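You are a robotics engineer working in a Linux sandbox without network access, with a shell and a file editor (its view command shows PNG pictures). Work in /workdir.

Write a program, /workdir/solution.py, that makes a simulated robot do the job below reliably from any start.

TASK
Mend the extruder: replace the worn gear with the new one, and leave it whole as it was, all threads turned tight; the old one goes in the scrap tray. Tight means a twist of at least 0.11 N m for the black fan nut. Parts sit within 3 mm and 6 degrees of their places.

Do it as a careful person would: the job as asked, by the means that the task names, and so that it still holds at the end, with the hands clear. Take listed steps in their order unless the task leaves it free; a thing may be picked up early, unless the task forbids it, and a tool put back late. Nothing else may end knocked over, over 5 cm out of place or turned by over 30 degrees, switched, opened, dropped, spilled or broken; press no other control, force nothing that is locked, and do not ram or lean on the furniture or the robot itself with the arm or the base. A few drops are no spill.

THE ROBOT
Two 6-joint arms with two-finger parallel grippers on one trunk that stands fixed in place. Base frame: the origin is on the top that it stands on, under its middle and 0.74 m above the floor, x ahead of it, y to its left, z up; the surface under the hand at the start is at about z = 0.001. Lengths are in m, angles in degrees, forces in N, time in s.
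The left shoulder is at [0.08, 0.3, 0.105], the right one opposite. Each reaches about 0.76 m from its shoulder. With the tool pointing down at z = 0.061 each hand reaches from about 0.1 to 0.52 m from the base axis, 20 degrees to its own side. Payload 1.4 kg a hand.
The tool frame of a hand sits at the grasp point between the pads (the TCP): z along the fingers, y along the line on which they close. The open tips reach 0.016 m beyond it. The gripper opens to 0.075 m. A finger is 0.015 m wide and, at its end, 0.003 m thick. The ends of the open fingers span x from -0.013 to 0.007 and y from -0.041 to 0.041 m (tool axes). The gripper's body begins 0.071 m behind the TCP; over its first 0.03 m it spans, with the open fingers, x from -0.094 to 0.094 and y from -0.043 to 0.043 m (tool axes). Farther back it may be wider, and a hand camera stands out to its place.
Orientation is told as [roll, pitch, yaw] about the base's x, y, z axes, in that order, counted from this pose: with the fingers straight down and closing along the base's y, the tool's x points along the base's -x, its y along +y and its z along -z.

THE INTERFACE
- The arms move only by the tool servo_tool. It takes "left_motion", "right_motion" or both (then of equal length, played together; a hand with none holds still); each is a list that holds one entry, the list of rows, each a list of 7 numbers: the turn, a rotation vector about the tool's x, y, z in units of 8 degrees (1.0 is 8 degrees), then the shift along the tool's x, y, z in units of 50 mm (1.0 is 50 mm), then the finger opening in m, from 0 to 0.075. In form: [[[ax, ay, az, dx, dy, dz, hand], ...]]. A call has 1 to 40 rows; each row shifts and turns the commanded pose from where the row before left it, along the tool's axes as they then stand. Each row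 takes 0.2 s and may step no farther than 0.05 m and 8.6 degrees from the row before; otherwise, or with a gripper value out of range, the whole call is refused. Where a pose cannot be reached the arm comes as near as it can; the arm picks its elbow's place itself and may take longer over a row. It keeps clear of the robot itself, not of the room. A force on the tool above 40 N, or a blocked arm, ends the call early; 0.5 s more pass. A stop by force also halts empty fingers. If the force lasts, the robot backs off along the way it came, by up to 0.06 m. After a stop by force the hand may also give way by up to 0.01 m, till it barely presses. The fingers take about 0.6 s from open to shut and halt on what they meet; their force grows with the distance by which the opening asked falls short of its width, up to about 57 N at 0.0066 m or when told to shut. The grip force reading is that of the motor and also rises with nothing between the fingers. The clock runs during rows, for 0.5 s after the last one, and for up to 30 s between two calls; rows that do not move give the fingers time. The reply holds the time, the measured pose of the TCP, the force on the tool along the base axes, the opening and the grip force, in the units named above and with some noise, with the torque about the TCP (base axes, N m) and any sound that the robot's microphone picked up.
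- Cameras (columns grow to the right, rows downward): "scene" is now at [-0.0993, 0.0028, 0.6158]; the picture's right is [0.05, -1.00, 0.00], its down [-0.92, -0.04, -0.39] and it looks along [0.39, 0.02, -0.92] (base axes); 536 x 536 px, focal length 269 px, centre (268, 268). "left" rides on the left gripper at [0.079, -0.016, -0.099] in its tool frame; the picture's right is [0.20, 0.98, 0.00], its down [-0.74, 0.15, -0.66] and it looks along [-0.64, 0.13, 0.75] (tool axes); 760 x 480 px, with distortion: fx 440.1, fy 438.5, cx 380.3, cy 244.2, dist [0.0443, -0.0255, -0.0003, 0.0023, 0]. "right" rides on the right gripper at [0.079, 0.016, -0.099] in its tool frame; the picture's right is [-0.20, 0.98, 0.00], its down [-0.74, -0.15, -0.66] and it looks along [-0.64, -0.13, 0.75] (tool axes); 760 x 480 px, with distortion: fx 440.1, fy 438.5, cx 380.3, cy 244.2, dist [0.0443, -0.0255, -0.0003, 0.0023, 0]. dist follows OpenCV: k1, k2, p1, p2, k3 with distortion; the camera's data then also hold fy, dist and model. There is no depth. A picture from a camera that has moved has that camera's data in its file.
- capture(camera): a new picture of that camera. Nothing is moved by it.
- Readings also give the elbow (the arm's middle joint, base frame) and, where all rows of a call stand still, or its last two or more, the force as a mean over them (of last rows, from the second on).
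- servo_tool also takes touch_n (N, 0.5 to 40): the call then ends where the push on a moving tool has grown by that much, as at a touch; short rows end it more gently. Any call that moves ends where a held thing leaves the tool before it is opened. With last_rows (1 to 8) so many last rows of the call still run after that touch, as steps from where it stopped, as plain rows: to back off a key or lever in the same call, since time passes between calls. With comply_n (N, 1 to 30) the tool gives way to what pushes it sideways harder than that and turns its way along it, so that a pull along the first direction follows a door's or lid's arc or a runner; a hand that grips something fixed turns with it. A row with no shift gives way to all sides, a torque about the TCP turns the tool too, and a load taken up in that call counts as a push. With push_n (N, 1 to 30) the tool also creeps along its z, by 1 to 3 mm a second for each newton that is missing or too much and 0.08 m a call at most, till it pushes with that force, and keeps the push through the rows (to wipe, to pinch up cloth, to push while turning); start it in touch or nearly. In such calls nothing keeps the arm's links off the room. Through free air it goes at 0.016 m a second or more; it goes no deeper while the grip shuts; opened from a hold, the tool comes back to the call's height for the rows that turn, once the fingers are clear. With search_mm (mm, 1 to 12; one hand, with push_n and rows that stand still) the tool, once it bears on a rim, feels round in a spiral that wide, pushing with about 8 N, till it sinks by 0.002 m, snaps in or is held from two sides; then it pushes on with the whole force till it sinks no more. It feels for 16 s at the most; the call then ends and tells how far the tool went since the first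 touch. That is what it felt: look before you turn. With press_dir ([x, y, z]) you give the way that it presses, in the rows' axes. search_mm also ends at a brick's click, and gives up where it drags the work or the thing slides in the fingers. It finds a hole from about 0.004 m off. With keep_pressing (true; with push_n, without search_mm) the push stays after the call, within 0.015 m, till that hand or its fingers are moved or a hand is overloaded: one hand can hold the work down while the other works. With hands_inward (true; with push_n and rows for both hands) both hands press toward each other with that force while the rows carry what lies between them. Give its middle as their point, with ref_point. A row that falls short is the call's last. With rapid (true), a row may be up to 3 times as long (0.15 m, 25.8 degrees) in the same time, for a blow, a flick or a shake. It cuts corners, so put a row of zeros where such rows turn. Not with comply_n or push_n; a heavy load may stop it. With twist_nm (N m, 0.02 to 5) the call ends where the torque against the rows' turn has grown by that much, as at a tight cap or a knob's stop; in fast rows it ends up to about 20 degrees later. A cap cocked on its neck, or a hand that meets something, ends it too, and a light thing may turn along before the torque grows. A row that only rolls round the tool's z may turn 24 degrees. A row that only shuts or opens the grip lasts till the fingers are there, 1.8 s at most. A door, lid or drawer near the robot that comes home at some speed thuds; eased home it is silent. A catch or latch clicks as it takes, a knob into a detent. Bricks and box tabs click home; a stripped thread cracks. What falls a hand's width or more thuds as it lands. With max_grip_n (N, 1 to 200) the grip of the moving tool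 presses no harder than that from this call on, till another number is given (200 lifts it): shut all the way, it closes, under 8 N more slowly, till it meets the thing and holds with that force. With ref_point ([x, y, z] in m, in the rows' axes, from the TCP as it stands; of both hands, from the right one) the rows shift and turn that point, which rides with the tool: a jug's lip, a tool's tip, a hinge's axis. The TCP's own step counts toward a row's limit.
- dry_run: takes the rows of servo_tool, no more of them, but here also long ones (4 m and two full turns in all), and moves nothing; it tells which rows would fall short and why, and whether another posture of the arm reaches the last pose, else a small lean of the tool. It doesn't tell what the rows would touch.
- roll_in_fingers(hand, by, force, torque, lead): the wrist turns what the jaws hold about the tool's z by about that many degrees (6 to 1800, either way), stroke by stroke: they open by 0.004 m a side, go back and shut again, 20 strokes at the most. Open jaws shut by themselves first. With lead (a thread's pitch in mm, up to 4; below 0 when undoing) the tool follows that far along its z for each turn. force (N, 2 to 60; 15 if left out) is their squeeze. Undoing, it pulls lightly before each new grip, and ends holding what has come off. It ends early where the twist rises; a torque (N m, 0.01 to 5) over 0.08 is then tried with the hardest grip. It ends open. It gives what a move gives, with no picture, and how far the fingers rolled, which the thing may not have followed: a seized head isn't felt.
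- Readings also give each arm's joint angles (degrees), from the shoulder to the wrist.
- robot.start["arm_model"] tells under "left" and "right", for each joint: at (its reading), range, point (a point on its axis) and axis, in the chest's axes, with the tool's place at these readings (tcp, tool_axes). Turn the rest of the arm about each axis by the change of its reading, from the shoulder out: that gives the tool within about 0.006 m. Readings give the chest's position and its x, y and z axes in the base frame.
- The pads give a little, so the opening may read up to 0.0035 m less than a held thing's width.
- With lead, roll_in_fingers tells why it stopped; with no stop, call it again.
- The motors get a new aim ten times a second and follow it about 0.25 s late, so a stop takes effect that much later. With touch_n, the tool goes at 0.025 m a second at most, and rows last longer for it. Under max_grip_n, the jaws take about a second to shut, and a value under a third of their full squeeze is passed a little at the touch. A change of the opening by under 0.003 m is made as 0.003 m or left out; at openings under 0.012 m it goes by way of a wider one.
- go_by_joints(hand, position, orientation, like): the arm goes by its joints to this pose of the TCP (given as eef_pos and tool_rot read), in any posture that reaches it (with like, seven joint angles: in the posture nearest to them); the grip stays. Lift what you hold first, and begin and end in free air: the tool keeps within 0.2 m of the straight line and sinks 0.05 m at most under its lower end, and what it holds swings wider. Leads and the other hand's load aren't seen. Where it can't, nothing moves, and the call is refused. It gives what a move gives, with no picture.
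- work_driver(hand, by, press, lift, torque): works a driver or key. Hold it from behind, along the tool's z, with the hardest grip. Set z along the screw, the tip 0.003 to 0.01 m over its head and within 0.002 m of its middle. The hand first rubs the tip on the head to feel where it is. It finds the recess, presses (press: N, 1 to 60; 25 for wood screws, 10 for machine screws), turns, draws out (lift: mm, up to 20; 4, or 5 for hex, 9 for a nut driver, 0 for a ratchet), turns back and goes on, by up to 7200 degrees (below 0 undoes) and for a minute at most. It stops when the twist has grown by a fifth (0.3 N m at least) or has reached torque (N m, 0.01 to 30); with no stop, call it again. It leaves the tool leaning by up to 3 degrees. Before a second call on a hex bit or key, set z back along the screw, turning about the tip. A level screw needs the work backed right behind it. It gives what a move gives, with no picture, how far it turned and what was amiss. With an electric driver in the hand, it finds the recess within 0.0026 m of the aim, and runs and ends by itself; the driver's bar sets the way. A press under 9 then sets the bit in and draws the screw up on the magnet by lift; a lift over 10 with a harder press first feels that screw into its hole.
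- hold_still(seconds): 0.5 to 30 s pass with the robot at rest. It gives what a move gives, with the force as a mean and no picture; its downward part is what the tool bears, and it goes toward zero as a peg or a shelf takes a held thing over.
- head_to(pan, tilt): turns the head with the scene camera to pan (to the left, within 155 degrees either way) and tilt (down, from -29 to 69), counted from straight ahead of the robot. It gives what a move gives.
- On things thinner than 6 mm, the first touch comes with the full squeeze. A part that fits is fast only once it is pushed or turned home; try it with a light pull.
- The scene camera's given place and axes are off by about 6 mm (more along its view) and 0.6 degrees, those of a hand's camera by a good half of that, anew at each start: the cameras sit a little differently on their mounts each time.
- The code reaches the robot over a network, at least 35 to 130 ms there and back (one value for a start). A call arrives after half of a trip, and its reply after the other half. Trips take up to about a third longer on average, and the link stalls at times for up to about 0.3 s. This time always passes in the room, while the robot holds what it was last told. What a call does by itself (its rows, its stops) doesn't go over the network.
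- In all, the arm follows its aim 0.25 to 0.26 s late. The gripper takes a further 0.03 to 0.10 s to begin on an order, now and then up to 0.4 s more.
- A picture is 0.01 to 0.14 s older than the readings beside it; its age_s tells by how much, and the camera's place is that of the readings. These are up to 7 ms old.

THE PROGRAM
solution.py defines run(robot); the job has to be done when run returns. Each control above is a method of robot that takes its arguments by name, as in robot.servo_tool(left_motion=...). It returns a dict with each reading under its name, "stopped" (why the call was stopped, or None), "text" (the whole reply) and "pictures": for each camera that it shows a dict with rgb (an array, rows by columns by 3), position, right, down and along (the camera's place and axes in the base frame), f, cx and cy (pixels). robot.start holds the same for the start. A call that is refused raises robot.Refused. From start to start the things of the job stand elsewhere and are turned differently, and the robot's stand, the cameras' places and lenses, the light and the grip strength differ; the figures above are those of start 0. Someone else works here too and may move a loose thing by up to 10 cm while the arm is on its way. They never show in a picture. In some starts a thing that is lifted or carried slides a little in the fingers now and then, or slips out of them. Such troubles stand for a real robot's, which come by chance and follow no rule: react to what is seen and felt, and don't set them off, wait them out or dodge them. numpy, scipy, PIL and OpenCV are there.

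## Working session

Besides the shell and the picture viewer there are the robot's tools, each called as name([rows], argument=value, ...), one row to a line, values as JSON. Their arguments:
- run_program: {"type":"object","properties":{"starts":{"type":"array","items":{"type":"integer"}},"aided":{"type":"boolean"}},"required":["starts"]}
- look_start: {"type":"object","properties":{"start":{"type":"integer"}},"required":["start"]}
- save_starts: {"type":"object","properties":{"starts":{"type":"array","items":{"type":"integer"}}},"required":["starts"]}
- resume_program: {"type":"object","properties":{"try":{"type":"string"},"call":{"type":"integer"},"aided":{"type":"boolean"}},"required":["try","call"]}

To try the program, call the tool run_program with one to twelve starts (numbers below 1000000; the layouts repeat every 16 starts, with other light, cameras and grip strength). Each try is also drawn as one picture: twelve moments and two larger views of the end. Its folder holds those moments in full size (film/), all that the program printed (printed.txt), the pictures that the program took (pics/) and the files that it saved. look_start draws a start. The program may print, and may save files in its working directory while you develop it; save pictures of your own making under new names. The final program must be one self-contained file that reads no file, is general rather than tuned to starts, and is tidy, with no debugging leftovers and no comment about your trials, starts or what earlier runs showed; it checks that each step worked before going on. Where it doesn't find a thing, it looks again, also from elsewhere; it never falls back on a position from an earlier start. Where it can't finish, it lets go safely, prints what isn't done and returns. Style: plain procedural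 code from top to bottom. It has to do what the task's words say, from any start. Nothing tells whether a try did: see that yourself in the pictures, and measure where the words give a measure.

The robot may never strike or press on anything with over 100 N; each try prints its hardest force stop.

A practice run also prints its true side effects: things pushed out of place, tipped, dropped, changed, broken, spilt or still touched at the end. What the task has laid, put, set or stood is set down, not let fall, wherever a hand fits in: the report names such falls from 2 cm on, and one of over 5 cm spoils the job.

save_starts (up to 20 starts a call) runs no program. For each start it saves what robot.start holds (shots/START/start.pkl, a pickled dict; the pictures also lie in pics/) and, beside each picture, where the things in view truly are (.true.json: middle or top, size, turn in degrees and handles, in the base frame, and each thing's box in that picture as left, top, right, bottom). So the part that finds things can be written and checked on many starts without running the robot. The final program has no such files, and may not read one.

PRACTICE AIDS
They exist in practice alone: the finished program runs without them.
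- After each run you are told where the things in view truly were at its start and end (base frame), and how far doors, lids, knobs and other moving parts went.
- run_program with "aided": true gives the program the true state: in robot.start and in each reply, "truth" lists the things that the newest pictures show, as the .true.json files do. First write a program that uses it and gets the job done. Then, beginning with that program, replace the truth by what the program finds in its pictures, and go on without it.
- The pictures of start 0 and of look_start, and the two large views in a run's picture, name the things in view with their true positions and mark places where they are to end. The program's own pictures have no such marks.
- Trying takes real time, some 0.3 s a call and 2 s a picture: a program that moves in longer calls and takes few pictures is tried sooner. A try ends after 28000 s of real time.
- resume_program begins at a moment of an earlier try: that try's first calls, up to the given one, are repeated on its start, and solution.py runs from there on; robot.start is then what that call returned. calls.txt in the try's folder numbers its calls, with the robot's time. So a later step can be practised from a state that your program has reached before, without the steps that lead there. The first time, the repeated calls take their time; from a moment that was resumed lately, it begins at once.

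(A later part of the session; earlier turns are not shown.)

View /workdir/pics/m.png

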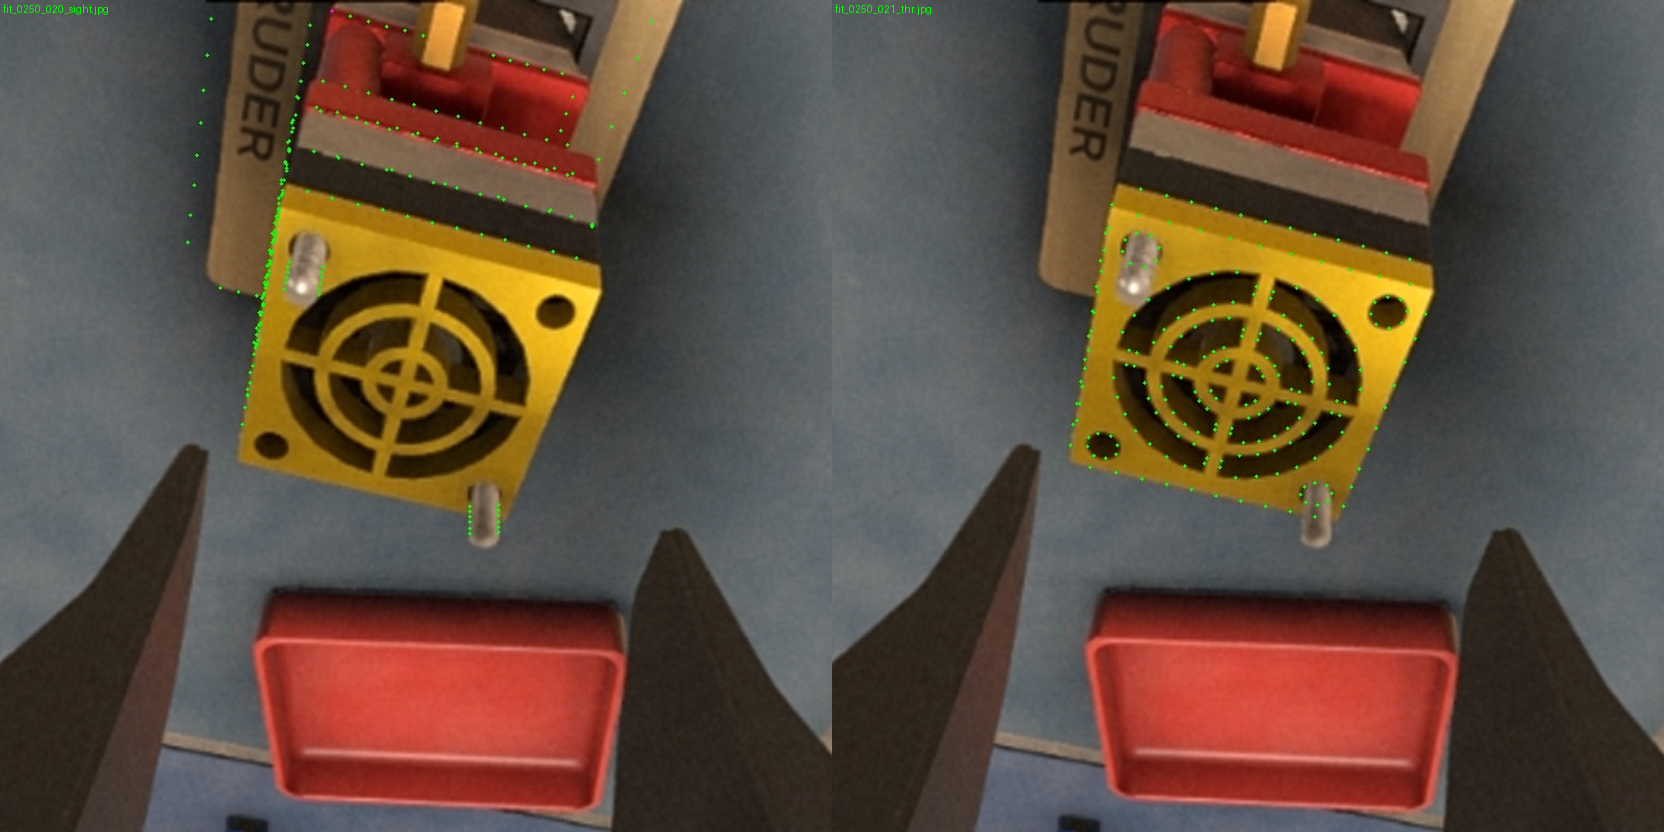

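```bash
cd /workdir; wc -l dev/p*.py
```

```text
  252 dev/p1.py
  228 dev/p2.py
  156 dev/p3.py
  175 dev/p4.py
  267 dev/p5.py
  465 dev/p6.py
 1543 total
```

```bash
cd /workdir/dev; cat p1.py p2.py
```

```text
"""Mend the extruder: strip it, scrap the worn gear, fit the new one and build it up again.

One arm does the work, a part at a time. It first measures its own errors against the extruder, and
looks again before every grasp and after every release. Lengths are in metres, and poses are 4 x 4
matrices. A "read" pose is what the motors report, every other pose is a true one.
"""
from types import SimpleNamespace

import cv2
import numpy as np
from scipy import fft
from scipy.optimize import least_squares
from scipy.spatial.transform import Rotation

MM = 0.001
DEG = np.pi / 180
UP = np.array([0.0, 0.0, 1.0])
OPEN = 0.075

# The extruder in its own frame, whose origin lies under the motor shaft at table level.
STUDS = np.array([[0.016, -0.016], [-0.016, 0.016]])
STUD_TOP = 0.125
SHAFT_TOP = 0.082
BOARD = (0.040, 0.060, 0.0108)
PITCH = 0.7 * MM
HOVER = 0.132

# The table with or without a mat on it, and the scrap tray's half length, half width and rim.
FLOOR = 0.001
TRAY = (0.054, 0.042, 0.023)
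TRAY_FLOOR = 0.006

# The hand keeps this far from the robot's mast and arm bases, and goes no farther behind the extruder.
MAST, ARM_BASE, LEAFLET = 0.05, 0.072, 0.21

# The grip in N, the twist to tighten to in N m (well over the 0.11 asked for), and angles in degrees.
GRIP = 30
TIGHT = 0.19
STROKE = 120
LEANS = (0, 6, 12, 18, 24)
TURNS = (0, 25, -25, 50, -50, 75, -75, 100, -100)

# The fingers in the tool frame with the jaws shut: outer front edge and inner back edge.
TIP = 0.016
FINGER_FRONT = np.array([[5.6, 2.8, 15.2], [5.6, 7.5, -11], [5.7, 25.2, -53]]) * MM
FINGER_BACK = np.array([[-6.1, 0, 15.2], [-10.1, 0, 11], [-20, 0, -1], [-55.3, 2.7, -39]]) * MM

# Colour steps across an edge (inside minus outside); ANY takes every kind of step.
ANY, LIGHT, YELLOW, WOOD, RED, BLUE, STEEL = np.array(
    [[0, 0, 0], [0.4, 0.4, 0.4], [0.5, 0.5, -1], [0.8, 0.2, -0.7], [1, -0.6, -0.4], [-1, -0.2, 1.2], [-0.5, 0, 1]])

job = SimpleNamespace()


class Mishap(Exception):
    """A step went wrong, but may be tried again."""


class Trouble(Exception):
    """The job cannot be finished."""


# ---------------------------------------------------------------- poses

def pose(p=(0, 0, 0), rotvec=(0, 0, 0)):
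    T = np.eye(4)
    T[:3, :3] = cv2.Rodrigues(np.array(rotvec, float))[0]
    T[:3, 3] = p
    return T


def inv(T):
    return np.linalg.inv(T)


def apply(T, points):
    return np.asarray(points) @ T[:3, :3].T + T[:3, 3]


def turn_of(T):
    return Rotation.from_matrix(T[:3, :3]).as_rotvec()


def shifted(T, d):
    return pose(d) @ T


def turned(T, rotvec, about):
    return pose(about, rotvec) @ pose(-np.asarray(about)) @ T


def between(A, B, s):
    T = pose(rotvec=turn_of(B @ inv(A)) * s) @ A
    T[:3, 3] = A[:3, 3] + s * (B[:3, 3] - A[:3, 3])
    return T


def upright(p, yaw):
    return pose(p, UP * yaw * DEG)


def yaw_of(T):
    return np.arctan2(T[1, 0] - T[0, 1], T[0, 0] + T[1, 1]) / DEG


def tilt_of(T):
    return np.arccos(np.clip(T[2, 2], -1, 1)) / DEG


def wrapped(angle, period=360):
    return (angle + period / 2) % period - period / 2


def hand_pose(tip, yaw, lean=0.0):
    """Fingertips at tip, the camera looking along yaw, the fingers leaning forward from plumb."""
    return upright(tip, yaw) @ pose(rotvec=(0, np.pi - lean * DEG, 0)) @ pose((0, 0, -TIP))


def tip_of(T):
    return apply(T, (0, 0, TIP))


def facing(T):
    """The yaw of a hand's pose."""
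    return np.arctan2(-T[0, 1], T[1, 1]) / DEG


# ---------------------------------------------------------------- arms

def make_arm(side):
    model = job.robot.start["arm_model"][side]
    used = [0, 1, 3, 4, 5, 6]
    chest = np.array(job.robot.start["chest position"])
    arm = SimpleNamespace(side=side, zero=np.array(model["at"])[used] * DEG, home=np.eye(4))
    arm.range = np.array(model["range"])[used] * DEG
    arm.points = np.array(model["point"])[used] + chest
    arm.axes = np.array(model["axis"])[used]
    arm.axes /= np.linalg.norm(arm.axes, axis=1, keepdims=True)
    arm.home[:3, :3] = Rotation.from_matrix(np.array(model["tool_axes"]).T).as_matrix()
    arm.home[:3, 3] = np.array(model["tcp"]) + chest
    arm.errors = np.zeros(16)
    arm.sightings = []
    arm.rest = None
    arm.opening = OPEN
    arm.held = None
    return arm


def reading(arm, name):
    return np.array(job.reply[f"{arm.side}_{name}"])


def width(arm):
    return float(reading(arm, "grip_width"))


def read_pose(arm):
    rot = Rotation.from_euler("xyz", reading(arm, "tool_rot"), degrees=True).as_rotvec()
    return pose(reading(arm, "eef_pos"), rot) @ pose(rotvec=(0, np.pi, 0))


def forward(arm, q):
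    """The tool's pose at joint angles q, and its Jacobian."""
    T = np.eye(4)
    axes, points = [], []
    for axis, point, angle in zip(arm.axes, arm.points, q - arm.zero):
        axes.append(T[:3, :3] @ axis)
        points.append(apply(T, point))
        step = pose(rotvec=axis * angle)
        step[:3, 3] = point - step[:3, :3] @ point
        T = T @ step
    T = T @ arm.home
    return T, np.c_[np.cross(axes, T[:3, 3] - points), axes].T


def bearing_of(arm, point):
    """The direction in which the arm reaches out to a point."""
    return np.arctan2(point[1] - arm.points[0, 1], point[0] - arm.points[0, 0]) / DEG


def joints(arm, target):
    """Joint angles for a pose as the motors read it; None where the arm is too short."""
    heading = bearing_of(arm, apply(target, (-0.043, 0, -0.167)))
    roll = wrapped(facing(target) - heading)
    q = np.array([heading * arm.axes[0, 2], 12, 86, 70, 90, roll * arm.axes[5, 2]]) * DEG
    for _ in range(16):
        T, jacobian = forward(arm, q)
        miss = np.r_[target[:3, 3] - T[:3, 3], turn_of(target @ inv(T))]
        if np.abs(miss).max() < 1e-6:
            return q
        step = np.linalg.solve(jacobian.T @ jacobian + 1e-6 * np.eye(6), jacobian.T @ miss)
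        q = q + step * min(1, 0.4 / np.abs(step).max())
    return None


def joint_errors(q, errors):
    sag = errors[6:9] * (np.sin(np.cumsum(q[1:4])) - (0.2, 1, 0))
    return errors[:6] + np.r_[0, sag, 0, 0]


def modelled(arm, q, errors):
    """Where the tool truly is, given joint offsets, sag and the offsets of base and tool."""
    T = pose(errors[9:12]) @ forward(arm, q + joint_errors(q, errors))[0] @ pose(errors[12:15])
    return turned(T, UP * errors[15], T[:3, 3])


def true_of(arm, read):
    q = joints(arm, read)
    if q is None:
        return read
    T = modelled(arm, q, arm.errors)
    if arm.rest is not None:
        place, fix = arm.rest
        T = between(T, fix @ T, np.exp(-np.sum((T[:3, 3] - place) ** 2) / 0.08 ** 2))
    return T


def read_of(arm, target):
    read = target
    for _ in range(4):
        read = read @ inv(true_of(arm, read)) @ target
    return read


def where(arm):
    return true_of(arm, read_pose(arm))


def leeway(arm, q):
    """Degrees left to the nearest joint limit; negative beyond it."""
    return min((q - arm.range[:, 0]).min(), (arm.range[:, 1] - q).min(), q[2] - 25 * DEG) / DEG


def slack(arm, target):
    q = joints(arm, shifted(target, -arm.errors[9:12]))
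    return -90.0 if q is None else leeway(arm, q - joint_errors(q, arm.errors))


def learn(arm, read, true):
    """Refit the arm's errors to all sightings; what is left of the newest holds near it."""
    arm.sightings.append((joints(arm, read), true))
    spread = np.r_[[2 * DEG] * 6, [1 * DEG] * 3, 8 * MM, 8 * MM, 4 * MM, [1.5 * MM] * 3, 1 * DEG]

    def misses(x):
        out = [x]
        for q, seen in arm.sightings[:5] + arm.sightings[5:][-10:]:
            T = modelled(arm, q, x * spread)
            out += [(tip_of(T) - tip_of(seen)) / (0.4 * MM), turn_of(T @ inv(seen)) / (0.2 * DEG)]
        return np.concatenate(out)

    arm.errors = least_squares(misses, arm.errors / spread, max_nfev=4).x * spread
    arm.rest = true[:3, 3], true @ inv(modelled(arm, arm.sightings[-1][0], arm.errors))
# ---------------------------------------------------------------- pictures

def prepare(picture):
    view = SimpleNamespace(rgb=picture["rgb"], pose=np.eye(4))
    axes = np.column_stack([picture["right"], picture["down"], picture["along"]])
    view.pose[:3, :3] = Rotation.from_matrix(axes).as_matrix()
    view.pose[:3, 3] = picture["position"]
    view.focal = np.array([picture["f"], picture.get("fy", picture["f"])])
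    view.centre = np.array([picture["cx"], picture["cy"]]) - 0.5
    view.dist = np.array(picture.get("dist", np.zeros(5)), float)
    view.smooth = cv2.GaussianBlur(view.rgb.astype(np.float32), (0, 0), 0.8)
    view.slopes = [cv2.Sobel(view.smooth, -1, 1 - k, k, ksize=1) / 2 for k in (0, 1)]
    view.free = np.zeros(view.rgb.shape[:2], np.uint8)
    view.free[6:-4, 4:-4] = 1
    return view


def capture(camera):
    return prepare(job.robot.capture(camera=camera)["pictures"][camera])


def pixels(view, points):
    points = apply(inv(view.pose), points)
    depth = np.maximum(points[..., 2], 0.01)
    x, y = np.clip(points[..., 0] / depth, -1.5, 1.5), np.clip(points[..., 1] / depth, -1.5, 1.5)
    k1, k2, p1, p2, k3 = view.dist
    r2 = x * x + y * y
    gain = 1 + r2 * (k1 + r2 * (k2 + r2 * k3))
    bent = [x * gain + 2 * p1 * x * y + p2 * (r2 + 2 * x * x),
            y * gain + 2 * p2 * x * y + p1 * (r2 + 2 * y * y)]
    return np.stack(bent, -1) * view.focal + view.centre


def mask_out(view, points, margin=3):
    hull = cv2.convexHull(pixels(view, points).round().astype(np.int32))
    cv2.fillConvexPoly(view.free, hull, 0)
    cv2.polylines(view.free, [hull], True, 0, 2 * margin + 1)


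def unmasked(view, uv):
    height, width = view.free.shape
    at = np.clip(uv.round(), 0, (width - 1, height - 1)).astype(int)
    return view.free[at[..., 1], at[..., 0]] > 0


def colours(view, points):
    return cv2.remap(view.smooth, pixels(view, points).astype(np.float32), None, cv2.INTER_LINEAR)


def look(arm):
    """A picture of the hand's camera, with its true pose and the fingers masked out."""
    view = capture(arm.side)
    view.read = view.pose @ inv(arm.told_mount)
    view.tool = true_of(arm, view.read)
    view.pose = view.tool @ arm.mount
    front = np.r_[FINGER_FRONT, FINGER_FRONT * (1, 0, 1)]
    for piece in (np.r_[front[[0, 1, 3, 4]], FINGER_BACK[:3]], np.r_[front[[1, 2, 4, 5]], FINGER_BACK[2:]]):
        for sign in (1, -1):
            mask_out(view, apply(view.tool, (piece + (0, width(arm) / 2, 0)) * (1, sign, 1)))
    view.free[380:] = 0
    return view


def from_above(view, centre, reach, step):
    """The picture as seen from straight above the level of centre; x runs down the rows."""
    span = np.arange(-reach, reach, step)
    places = np.stack(np.meshgrid(span, span, [0.0], indexing="ij"), -1)[:, :, 0] + centre
    return cv2.GaussianBlur(colours(view, places), (0, 0), 0.8), unmasked(view, pixels(view, places)), places


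# ---------------------------------------------------------------- edge models
# An edge model has a row for each point: place, direction (the inside lies to its left, seen from
# above) and colour step. A solid is (x, y, foot, top, radius) or (x, y, foot, top, half x, half y).

def line(a, b, n, colour=ANY):
    a, b = np.array(a, float), np.array(b, float)
    share = (np.arange(n) + 0.5) / n
    return np.c_[a + np.outer(share, b - a), np.tile(np.r_[(b - a) / np.linalg.norm(b - a), colour], (n, 1))]


def arc(centre, radius, n, colour=ANY, start=0, end=360):
    t = (start + (end - start) * (np.arange(n) + 0.5) / n) * DEG
    out = np.c_[np.cos(t), np.sin(t), 0 * t]
    return np.c_[centre + radius * out, np.sign(end - start) * np.cross(UP, out), np.tile(colour, (n, 1))]


def box(hx, hy, z, n, colour=ANY, inset=1.5 * MM):
    corners = np.array([[-hx, -hy, z], [hx, -hy, z], [hx, hy, z], [-hx, hy, z]])
    sides = []
    for a, b in zip(corners, np.roll(corners, -1, 0)):
        cut = inset * (b - a) / np.linalg.norm(b - a)
        sides.append(line(a + cut, b - cut, n, colour))
    return np.vstack(sides)


def flanks(centre, radius, foot, top, eye, n, colour=ANY):
    """The two outlines of an upright cylinder as seen from eye."""
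    to = eye[:2] - centre
    way, half = np.arctan2(to[1], to[0]), np.arccos(min(radius / np.linalg.norm(to), 1))
    right, left = (centre + radius * np.array([np.cos(t), np.sin(t)]) for t in (way + half, way - half))
    return np.r_[line([*right, foot], [*right, top], n, colour), line([*left, top], [*left, foot], n, colour)]


def moved(T, edges):
    return np.c_[apply(T, edges[:, :3]), edges[:, 3:6] @ T[:3, :3].T, edges[:, 6:]]


def hidden(points, eye, solids, skin=0.3 * MM):
    """Which points the solids hide from eye."""
    ray = eye - points + 1e-9
    out = np.zeros(len(points), bool)
    for x, y, foot, top, *size in solids:
        rel = points - (x, y, (foot + top) / 2)
        half = np.array([size[0], size[-1], (top - foot) / 2]) - skin
        ends = np.sort([(-half - rel) / ray, (half - rel) / ray], axis=0)
        enter, leave = ends[0].max(1), ends[1].min(1)
        if len(size) == 1:
            a, b = (ray[:, :2] ** 2).sum(1), (rel[:, :2] * ray[:, :2]).sum(1)
            root = np.sqrt(np.maximum(b * b - a * ((rel[:, :2] ** 2).sum(1) - half[0] ** 2), 0))
            enter, leave = np.maximum(enter, (-b - root) / a), np.minimum(leave, (-b + root) / a)
        out |= leave > np.maximum(enter, 0)
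    return out


def outline(view, edges):
    """The pixels of an edge model, and their inward normals."""
    uv = pixels(view, edges[:, :3])
    along = pixels(view, edges[:, :3] + 0.1 * MM * edges[:, 3:6]) - uv
    along /= np.linalg.norm(along, axis=1, keepdims=True) + 1e-12
    return uv, np.c_[along[:, 1], -along[:, 0]]


def contrast(view, uv, normals, steps):
    """How strongly each edge point's colour step shows at its row of trial pixels."""
    grid = uv.astype(np.float32)
    rise = sum(cv2.remap(view.slopes[k], grid, None, cv2.INTER_LINEAR) * normals[:, None, k:k + 1] for k in (0, 1))
    strength = np.where(steps.any(1)[:, None], (rise * steps[:, None]).sum(2), 0.6 * np.linalg.norm(rise, axis=2))
    return np.maximum(strength, 0) * unmasked(view, uv)


def nearest_edges(view, uv, normals, steps, reach):
    """The distance along its normal from each point to the best edge near it, and that edge's strength."""
    s = np.arange(-reach - 0.5, reach + 0.6, 0.5)
    r = contrast(view, uv[:, None] + s[:, None] * normals[:, None], normals, steps)
    peak = (r[:, 1:-1] >= r[:, :-2]) & (r[:, 1:-1] > r[:, 2:]) & (r[:, :-2] * r[:, 2:] > 0)
    merit = peak * np.sqrt(r[:, 1:-1]) * np.exp(-(s[1:-1] / reach) ** 2)
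    i, k = np.arange(len(r)), merit.argmax(1) + 1
    a, b, c = r[i, k - 1], r[i, k], r[i, k + 1]
    return s[k] + 0.25 * (a - c) / np.minimum(a - 2 * b + c, -1e-6), b * (merit.max(1) > 0)


def fit(view, edges, pivot, spread, sweep=0, reaches=(5, 4, 3, 2, 2)):
    """Move an edge model onto the picture's edges; returns that move and the share of edges found.

    spread is the doubt in the model's six freedoms (mm and degrees, along and about the axes of
    pivot), and sweep the pixels by which it may be off as a whole.
    """
    spread = np.array(spread) * np.repeat([MM, DEG], 3)

    def move(x):
        return pivot @ pose(x[:3] * spread[:3], x[3:] * spread[3:]) @ inv(pivot)

    def slopes(x, uv):
        return np.stack([pixels(view, apply(move(x + 0.01 * e), edges[:, :3])) - uv for e in np.eye(6)], 2) / 0.01

    x = np.zeros(6)
    if len(edges) < 6:
        return np.eye(4), 0.0
    if sweep:
        uv, normals = outline(view, edges)
        span = np.arange(-sweep, sweep + 0.1, 1.5)
        offsets = np.stack(np.meshgrid(span, span), -1).reshape(-1, 2)
        few = slice(None, None, len(edges) // 200 + 1)
        merit = np.sqrt(contrast(view, uv[few, None] + offsets, normals[few], edges[few, 6:])).sum(0)
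        J = slopes(x, uv).mean(0)
        x = J.T @ np.linalg.solve(J @ J.T + 0.1 * np.eye(2), offsets[merit.argmax()])
    for reach in reaches:
        uv, normals = outline(view, moved(move(x), edges))
        off, strength = nearest_edges(view, uv, normals, edges[:, 6:], reach)
        J = np.einsum("nk,nkj->nj", normals, slopes(x, uv))
        dx = np.zeros(6)
        for _ in range(4):
            weight = np.clip(strength / 4, 0, 1) / (1 + ((off - J @ dx) / (reach / 4)) ** 2) / (reach / 3) ** 2
            dx = np.linalg.solve(J.T @ (J * weight[:, None]) + np.eye(6), J.T @ (weight * off) - x)
        x = x + dx
    found = (np.abs(off - J @ dx) < 0.8) & (strength > 1.2)
    return move(x), found.sum() / max(unmasked(view, uv).sum(), 0.4 * len(edges))


def along_sight(view, P, point, expected, doubt):
    """Slide P along the line of sight through its point, nearer to where that point is expected.

    A picture tells a thing's direction well and its distance badly. doubt is how far, in mm, the
    expected place may be off level and in height, and how far the measured distance may be off.
    """
    seen = apply(P, point)
    ray = (seen - view.pose[:3, 3]) / np.linalg.norm(seen - view.pose[:3, 3])
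    weights = 1 / np.array([doubt[0], doubt[0], doubt[1]]) ** 2
    return shifted(P, ray * (weights * ray @ (expected - seen)) / (weights * ray @ ray + 1 / doubt[2] ** 2))


def matches(view, edges, centre, reach, yaws, step, count):
    """The best places and yaws for a flat edge model, standing at the level of centre."""
    top = edges[0, 2] * UP
    picture, valid, places = from_above(view, centre + top, reach, step)
    rise = np.gradient(picture, axis=0) + 1j * np.gradient(picture, axis=1)
    size = fft.next_fast_len(len(picture) + int(np.abs(edges[:, :2]).max() * 1.5 / step))
    fields = []
    for colour in np.unique(edges[:, 6:], axis=0):
        field, order = (rise @ colour, 1) if colour.any() else ((rise * rise).mean(2), 2)
        field = (valid * field / (np.abs(field) + 1.5 ** order)).astype(np.complex64)
        fields.append((edges[(edges[:, 6:] == colour).all(1)], order, fft.fft2(field, (size, size))))
    scores = []
    for yaw in yaws:
        total = 0
        for chosen, order, spectrum in fields:
            chosen = moved(upright((0, 0, 0), yaw), chosen)
            stamp = np.zeros((size, size), np.complex64)
            np.add.at(stamp, tuple((chosen[:, :2] / step).round().astype(int).T), (1j * chosen[:, 3] - chosen[:, 4]) ** order)
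            total = total + spectrum * np.conj(fft.fft2(stamp))
        scores.append(fft.ifft2(total).real[:len(picture), :len(picture)] / len(edges))
    score, turn = np.max(scores, 0), np.argmax(scores, 0)
    best = []
    for _ in range(count):
        row, column = np.unravel_index(score.argmax(), score.shape)
        best.append((upright(places[row, column] - top, yaws[turn[row, column]]), score[row, column]))
        cv2.circle(score, (int(column), int(row)), int(max(0.6 * np.abs(edges[:, :2]).max() / step, 3)), -1, -1)
    return best
```

```bash
cd /workdir/dev; cat p3.py p4.py
```

```text
# ---------------------------------------------------------------- the parts
# A part's own frame has its origin in the middle of its foot.

def holes(z, radius, colour, corners=((1, 1), (-1, -1), (1, -1), (-1, 1))):
    return np.vstack([arc((0.016 * x, 0.016 * y, z), radius, 8, -colour) for x, y in corners])


def guard_face(z):
    quarter = [arc(UP * z, r * MM, n, YELLOW, a, b) for r, n, a, b in
               ((3.8, 2, 65, 25), (5.95, 3, 22, 68), (10.25, 5, 78, 12), (12.45, 6, 10, 80), (16.7, 7, 82, 8))]
    for near, far in ((7 * MM, 9 * MM), (13.3 * MM, 15.5 * MM)):
        quarter += [line((near, -1.1 * MM, z), (far, -1.1 * MM, z), 2, YELLOW),
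                    line((far, 1.1 * MM, z), (near, 1.1 * MM, z), 2, YELLOW)]
    quarters = [moved(upright((0, 0, 0), 90 * k), np.vstack(quarter)) for k in range(4)]
    return np.vstack(quarters + [holes(z, 2.3 * MM, YELLOW), box(0.0205, 0.0205, z, 10, YELLOW)])


def fan_face(z):
    return np.vstack([box(0.0205, 0.0205, z, 12), holes(z, 2.5 * MM, ANY), arc(UP * z, 17.4 * MM, 20),
                      arc(UP * z, 7.57 * MM, 32, LIGHT)])


def sink_face(z):
    fins = []
    for y in np.array([-19.95, -10.38, -6.92, -3.46, 0, 3.46, 6.92, 10.38, 19.95]) * MM:
        fins += [line((-0.018, y - 0.76 * MM, z), (0.018, y - 0.76 * MM, z), 5, LIGHT),
                 line((0.018, y + 0.76 * MM, z), (-0.018, y + 0.76 * MM, z), 5, LIGHT),
                 line((0.0205, y - 0.3 * MM, z), (0.0205, y + 0.3 * MM, z), 3, LIGHT),
                 line((-0.0205, y + 0.3 * MM, z), (-0.0205, y - 0.3 * MM, z), 3, LIGHT)]
    return np.vstack(fins)


def cover_face(z):
    return np.vstack([box(0.021, 0.021, z, 14, RED), holes(z, 2.55 * MM, ANY), arc(UP * z, 3.17 * MM, 10)])


def bearing_face(z):
    return np.vstack([arc(UP * z, 7.96 * MM, 20), arc(UP * z, 6.55 * MM, 24, BLUE), arc(UP * z, 4.2 * MM, 16, -BLUE)])


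def gear_face(z):
    return np.vstack([arc(UP * z, 8.65 * MM, 36), arc(UP * z, 2.8 * MM, 14, -LIGHT)])


def nut_face(z):
    return np.vstack([arc(UP * z, 8.3 * MM, 32), arc(UP * z, 2.2 * MM, 12, -LIGHT)])


def make_part(name, face, half, height, seat, bite):
    """bite is how far under the part's top the fingertips take hold."""
    part = SimpleNamespace(name=name, half=half * MM, height=height * MM, bite=bite * MM, seat=pose(seat))
    part.kind = face.__name__.replace("_face", "")
    part.face = face(part.height)
    part.round = part.half < 0.015
    part.period = 180 if part.kind == "sink" else 90
    part.opening = 2 * part.half + (0.014 if not part.round else 0.009 if part.kind == "nut" else 0.006)
    part.mouth, part.clear = (SHAFT_TOP, 0.102) if part.kind in ("gear", "bearing") else (STUD_TOP, HOVER)
    part.place, part.pose, part.tight = "seat", job.extruder @ part.seat, False
    return part


def make_parts():
    """The new gear, and then the extruder's parts from the bottom up."""
    parts = [make_part("new gear", gear_face, 8.65, 14, (0, 0, 0.055), 6),
             make_part("worn gear", gear_face, 8.65, 14, (0, 0, 0.055), 4),
             make_part("bearing", bearing_face, 8, 8, (0, 0, 0.069), 6),
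             make_part("cover", cover_face, 21, 8, (0, 0, 0.078), 6),
             make_part("heat sink", sink_face, 20.6, 11, (0, 0, 0.086), 8),
             make_part("fan", fan_face, 20.5, 10, (0, 0, 0.097), 7.5),
             make_part("fan guard", guard_face, 20.5, 6, (0, 0, 0.107), 4.5),
             make_part("far nut", nut_face, 8.35, 12, (*STUDS[0], 0.113), 8),
             make_part("near nut", nut_face, 8.35, 12, (*STUDS[1], 0.113), 8)]
    parts[0].place, parts[0].pose = "lost", job.extruder @ pose((-0.1, 0, FLOOR))
    return parts


def solid_of(part, at=(0, 0, 0)):
    return (at[0], at[1], at[2], at[2] + part.height, *[part.half] * (1 if part.round else 2))


def corners_of(part, P):
    ring = arc((0, 0, 0), part.half, 12) if part.round else box(part.half, part.half, 0, 4, inset=-0.3 * part.half)
    ring = np.clip(ring[:, :3], -part.half, part.half)
    return apply(P, np.r_[ring, ring + UP * part.height])


def part_edges(part, P, view):
    """The edges that a part at pose P shows to a camera."""
    eye = apply(inv(P), view.pose[:3, 3])
    if part.round:
        foot, colour = (3 * MM, -LIGHT) if part.kind == "nut" else (0, ANY)
        way = np.arctan2(eye[1], eye[0]) / DEG
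        sides = np.r_[arc(UP * foot, part.half, 16, colour, way - 80, way + 80),
                      flanks(np.zeros(2), part.half, foot, part.height, eye, 4, colour)]
    else:
        sides = box(part.half, part.half, 0, 12)
        if part.kind == "sink":
            sides = np.r_[sides, holes(3 * MM, 2.7 * MM, ANY)]
            sides = sides[(sides[:, 2] == 0) | (sides[:, 0] * eye[0] > 0)]
        sides = sides[(sides[:, 2] > 0) | ~hidden(sides[:, :3], eye, [solid_of(part)])]
    return moved(P, np.r_[part.face, sides])


def ring_colour(view, P, radius):
    ring = apply(P, arc((0, 0, 0), radius, 24)[:, :3])
    shown = colours(view, ring[None])[0][unmasked(view, pixels(view, ring))]
    return np.median(shown, axis=0) + 3 if len(shown) else np.ones(3)


def looks_like(part, P, view):
    """Whether a thing at P has the colour that tells the round parts apart."""
    red, green, blue = ring_colour(view, P @ pose(UP * part.height), 5.4 * MM)
    brassy = red > 1.5 * blue or red > 150
    return {"bearing": blue > 1.15 * red, "gear": brassy, "nut": not brassy and blue < 1.6 * red}.get(part.kind, True)


# ---------------------------------------------------------------- the extruder

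def seated():
    return [part for part in job.parts if part.place == "seat"]


def extruder_solids(without=None):
    solids = [(0, 0, 0.010, 0.024, 0.0255, 0.0255), (0, 0, 0.024, 0.055, 0.021, 0.021), (0, 0, 0.055, SHAFT_TOP, 0.0025),
              (0.0005, -0.0145, 0.055, 0.068, 0.005), (-0.0025, 0.0165, 0.055, 0.067, 0.0075, 0.004),
              (0, 0.025, 0.057, 0.065, 0.004, 0.005)]
    for stud in STUDS:
        solids += [(*stud, 0.055, 0.078, 0.0045), (*stud, 0.078, STUD_TOP - MM, 0.002)]
    return solids + [solid_of(part, part.seat[:3, 3]) for part in seated() if part is not without]


def in_view(view, edges, without=None):
    """The edges that the extruder does not hide."""
    home = inv(job.extruder)
    return edges[~hidden(apply(home, edges[:, :3]), apply(home, view.pose[:3, 3]), extruder_solids(without))]


def over_board(P):
    return (np.abs((inv(job.extruder) @ P)[:2, 3]) < BOARD[:2]).all()


def board_edges():
    return box(*BOARD, 16, WOOD, 6 * MM)


def extruder_edges(view, without=None):
    eye = apply(inv(job.extruder), view.pose[:3, 3])
    edges = [board_edges(), box(0.0211, 0.0211, 0.055, 14, RED)]
    edges += [arc((0, y, 0.0113), 4.25 * MM, 10, STEEL) for y in (0.048, -0.048)]
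    for stud in STUDS:
        edges += [arc((*stud, 0.078), 4.5 * MM, 14), flanks(stud, 1.8 * MM, 0.082, 0.111, eye, 8),
                  flanks(stud, 2.03 * MM, 0.115, 0.122, eye, 6)]
    edges = [moved(job.extruder, np.vstack(edges))]
    edges += [part_edges(part, job.extruder @ part.seat, view) for part in seated()
              if part is not without and part.kind != "nut"]
    return in_view(view, np.vstack(edges))
# ---------------------------------------------------------------- room to move

def hand_points(arm, opening):
    """Points on the hand, its camera and what it holds, in the tool frame."""
    fingers = [line(a, b, 3)[:, :3] for edge in (FINGER_FRONT, FINGER_BACK) for a, b in zip(edge, edge[1:])]
    fingers = np.vstack(fingers + [FINGER_FRONT, FINGER_BACK]) + (0, opening / 2, 0)
    body = [(x, y, z) for x in np.linspace(-0.094, 0.11, 8) for y in (-0.05, -0.017, 0.017, 0.05) for z in (-0.071, -0.125)]
    load = corners_of(arm.held, arm.hold) if arm.held else np.zeros((0, 3))
    return np.vstack([fingers, fingers * (1, -1, 1), body, load])


def obstacles(without):
    """What stands about, as upright boxes with rounded corners: pose, half x, half y, top, radius."""
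    things = [(job.extruder, 0.02, 0.02, STUD_TOP, 0.006), (np.eye(4), 0, 0, 1, MAST)]
    if without is None or without.place != "table" or not over_board(without.pose):
        things.append((job.extruder, *BOARD, 0))
    things += [(pose((0.06, side * 0.3, 0)), 0, 0, 0.3, ARM_BASE) for side in (1, -1)]
    for k in range(4):
        long, short = TRAY[k % 2], TRAY[1 - k % 2]
        things.append((job.tray @ upright((0, 0, 0), 90 * k) @ pose((0, short, 0)), long, 0, TRAY[2], 0.003))
    for part in job.parts:
        if part.place == "table" and part is not without:
            flat = 0 if part.round else part.half
            things.append((part.pose, flat, flat, part.pose[2, 3] + part.height, part.half - flat))
    return things


def gaps(points, without=None):
    """How far each point stays from the obstacles and from the leaflet, which leans back behind the work."""
    gap = LEAFLET + 0.25 * points[:, 2] - apply(inv(job.extruder), points)[:, 0]
    for P, half_x, half_y, top, radius in obstacles(without):
        outside = np.maximum(np.abs(apply(inv(P), points)[:, :2]) - (half_x, half_y), 0)
        gap = np.minimum(gap, np.maximum(np.linalg.norm(outside, axis=1) - radius, points[:, 2] - top))
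    return gap


def room(arm, T, rise, part):
    """How well the hand fits at a pose, open for a part, and up to rise above it; 1 is ample."""
    points = hand_points(arm, part.opening)
    fits = min(gaps(apply(shifted(T, UP * z), points), part).min() for z in (0, rise)) / 0.012
    return min(fits, reach_of(arm, T, rise)) if fits > 0 else fits


def reach_of(arm, T, rise):
    return min(slack(arm, shifted(T, UP * z)) for z in (0, rise)) / 3


def first_good(options, merit):
    """The first option with a merit of 1, or else the best one that will do at all."""
    best, most = None, 0.25
    for option in options:
        value = merit(option)
        if value >= 1:
            return option
        if value > most:
            best, most = option, value
    return best


def eased(arm, T):
    """A pose, with the fingers leaning outward as far as the arm needs to reach it."""
    axis = apply(upright((0, 0, 0), bearing_of(arm, T[:3, 3])), (0, -1, 0))
    options = (turned(T, axis * lean * DEG, tip_of(T)) for lean in range(0, 61, 4))
    best = first_good(options, lambda option: slack(arm, option) / 4)
    return T if best is None else best


# ---------------------------------------------------------------- motion

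def play(arm, path, **options):
    """Send the tool through read poses, as steps from the first one; returns why it was stopped."""
    rows = [np.r_[turn_of(step) / (8 * DEG), step[:3, 3] / 0.05, arm.opening].tolist() for step in inv(path[:-1]) @ path[1:]]
    for first in range(0, len(rows), 40):
        job.reply = job.robot.servo_tool(**{f"{arm.side}_motion": [rows[first:first + 40]]}, **options)
        if job.reply["stopped"]:
            break
    if arm.held and width(arm) < 2 * arm.held.half - 0.006:
        arm.held.place, arm.held.pose = "lost", where(arm) @ arm.hold
        name, arm.held = arm.held.name, None
        raise Mishap(f"the {name} slipped out of the fingers")
    return job.reply["stopped"]


def steps(A, B, pace):
    return max(np.linalg.norm(B[:3, 3] - A[:3, 3]) / pace, np.linalg.norm(turn_of(inv(A) @ B)) / (7.5 * DEG))


def leg(arm, A, B, straight):
    """Read poses from one true pose to another, straight or by joint angles, gentle at both ends."""
    marks = np.linspace(0, 1, int(steps(A, B, 0.03)) + 2 if straight else 2)
    knots = [joints(arm, read_of(arm, between(A, B, s))) for s in marks]
    if any(q is None for q in knots) or min(leeway(arm, q) for q in knots[1:]) < 0:
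        return None

    def sample(shares):
        return [forward(arm, q)[0] for q in np.transpose([np.interp(shares, marks, q) for q in np.transpose(knots)])]

    rough = sample(np.linspace(0, 1, 9))
    count = 8 * max(steps(a, b, 0.03) for a, b in zip(rough, rough[1:]))
    return sample((1 - np.cos(np.linspace(0, np.pi, int(1.6 * count) + 2))) / 2)


def route(arm, A, B, level, via):
    """Up to a level, across (by way of other poses) and down."""
    a, b = (T if tip_of(T)[2] >= level else eased(arm, shifted(T, UP * (level - tip_of(T)[2]))) for T in (A, B))
    stops = [A, a, *via, b, B]
    legs = [leg(arm, p, q, p is A and q is a or p is b and q is B) for p, q in zip(stops, stops[1:]) if p is not q]
    return None if None in legs else [legs[0][0]] + [T for part in legs for T in part[1:]]


def travel(arm, target):
    """Go through free air to a true pose, by the lowest route that keeps clear of everything."""
    here, points = where(arm), hand_points(arm, width(arm))

    def merit(path):
        if path is None:
            return 0
        clouds = np.array([apply(true_of(arm, T), points) for T in path])
        flat = clouds.reshape(-1, 3)
        gap = np.minimum(gaps(flat), flat[:, 2] - FLOOR).reshape(len(path), -1).min(1)
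        wanted = [gap[end] - 0.002 + 0.3 * np.linalg.norm(clouds[:, 0] - clouds[end, 0], axis=1) for end in (0, -1)]
        return 1 + (gap - np.minimum(np.min(wanted, 0), 0.015)).min() / 0.012

    routes = (route(arm, here, target, level, via) for via in ([], [overlook(arm, 0.17)]) for level in (0, 0.06, 0.15, 0.18))
    path = first_good(routes, merit)
    if path is None:
        note('NOWAY', tip_of(here), facing(here), tilt_of(here @ pose(rotvec=(0, np.pi, 0))), tip_of(target), facing(target), tilt_of(target @ pose(rotvec=(0, np.pi, 0))), [round(merit(route(arm, here, target, level, via)), 2) for via in ([], [overlook(arm, 0.17)]) for level in (0, 0.06, 0.15, 0.18)])
        raise Mishap("there is no clear way to go")
    if play(arm, path):
        raise Mishap("the arm was stopped on its way")
    if not settle(arm, target, 0.004, 2):
        raise Mishap("the arm did not get there")


def overlook(arm, height, turn=0, lean=0, aside=(0, 0)):
    """A pose above the extruder, seen from the arm's side."""
    tip = apply(job.extruder, (*aside, height))
    return eased(arm, hand_pose(tip, bearing_of(arm, tip) + turn, lean))


def slide(arm, target, pace=0.006, **options):
    """Go straight to a true pose; returns why the tool was stopped."""
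    here = where(arm)
    shares = np.linspace(0, 1, int(steps(here, target, pace)) + 2)
    return play(arm, [read_of(arm, between(here, target, s)) for s in shares], **options)


def settle(arm, target, within=0.6 * MM, tries=3):
    """Correct the tool's place until the joints' friction leaves it on the target."""
    for attempt in range(tries + 1):
        here = where(arm)
        miss = np.linalg.norm((tip_of(target) - tip_of(here)) * (1, 1, 0.6))
        if miss < within and np.linalg.norm(turn_of(target @ inv(here))) < max(0.6 * DEG, 10 * within):
            return True
        if attempt < tries:
            A, B = read_pose(arm), read_of(arm, between(here, target, 0.6 if attempt and miss < 2 * MM else 1))
            play(arm, [between(A, B, s) for s in np.linspace(0, 1, int(steps(A, B, 0.01)) + 2)] + [B, B])
    return False


def lower(arm, target):
    """Go down to a pose until something bears the tool, twice at one height; returns the height that is left."""
    left = np.inf
    for _ in range(8):
        stopped = slide(arm, target, 0.004, touch_n=4.5)
        before, left = left, where(arm)[2, 3] - target[2, 3]
        state(arm, 'lower %.1f' % (left / MM))
        if not stopped or left < MM or before - left < 0.6 * MM:
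            break
    return left


def grip(arm, opening, force=200):
    arm.opening = opening
    play(arm, [np.eye(4)] * 2, max_grip_n=force)
```

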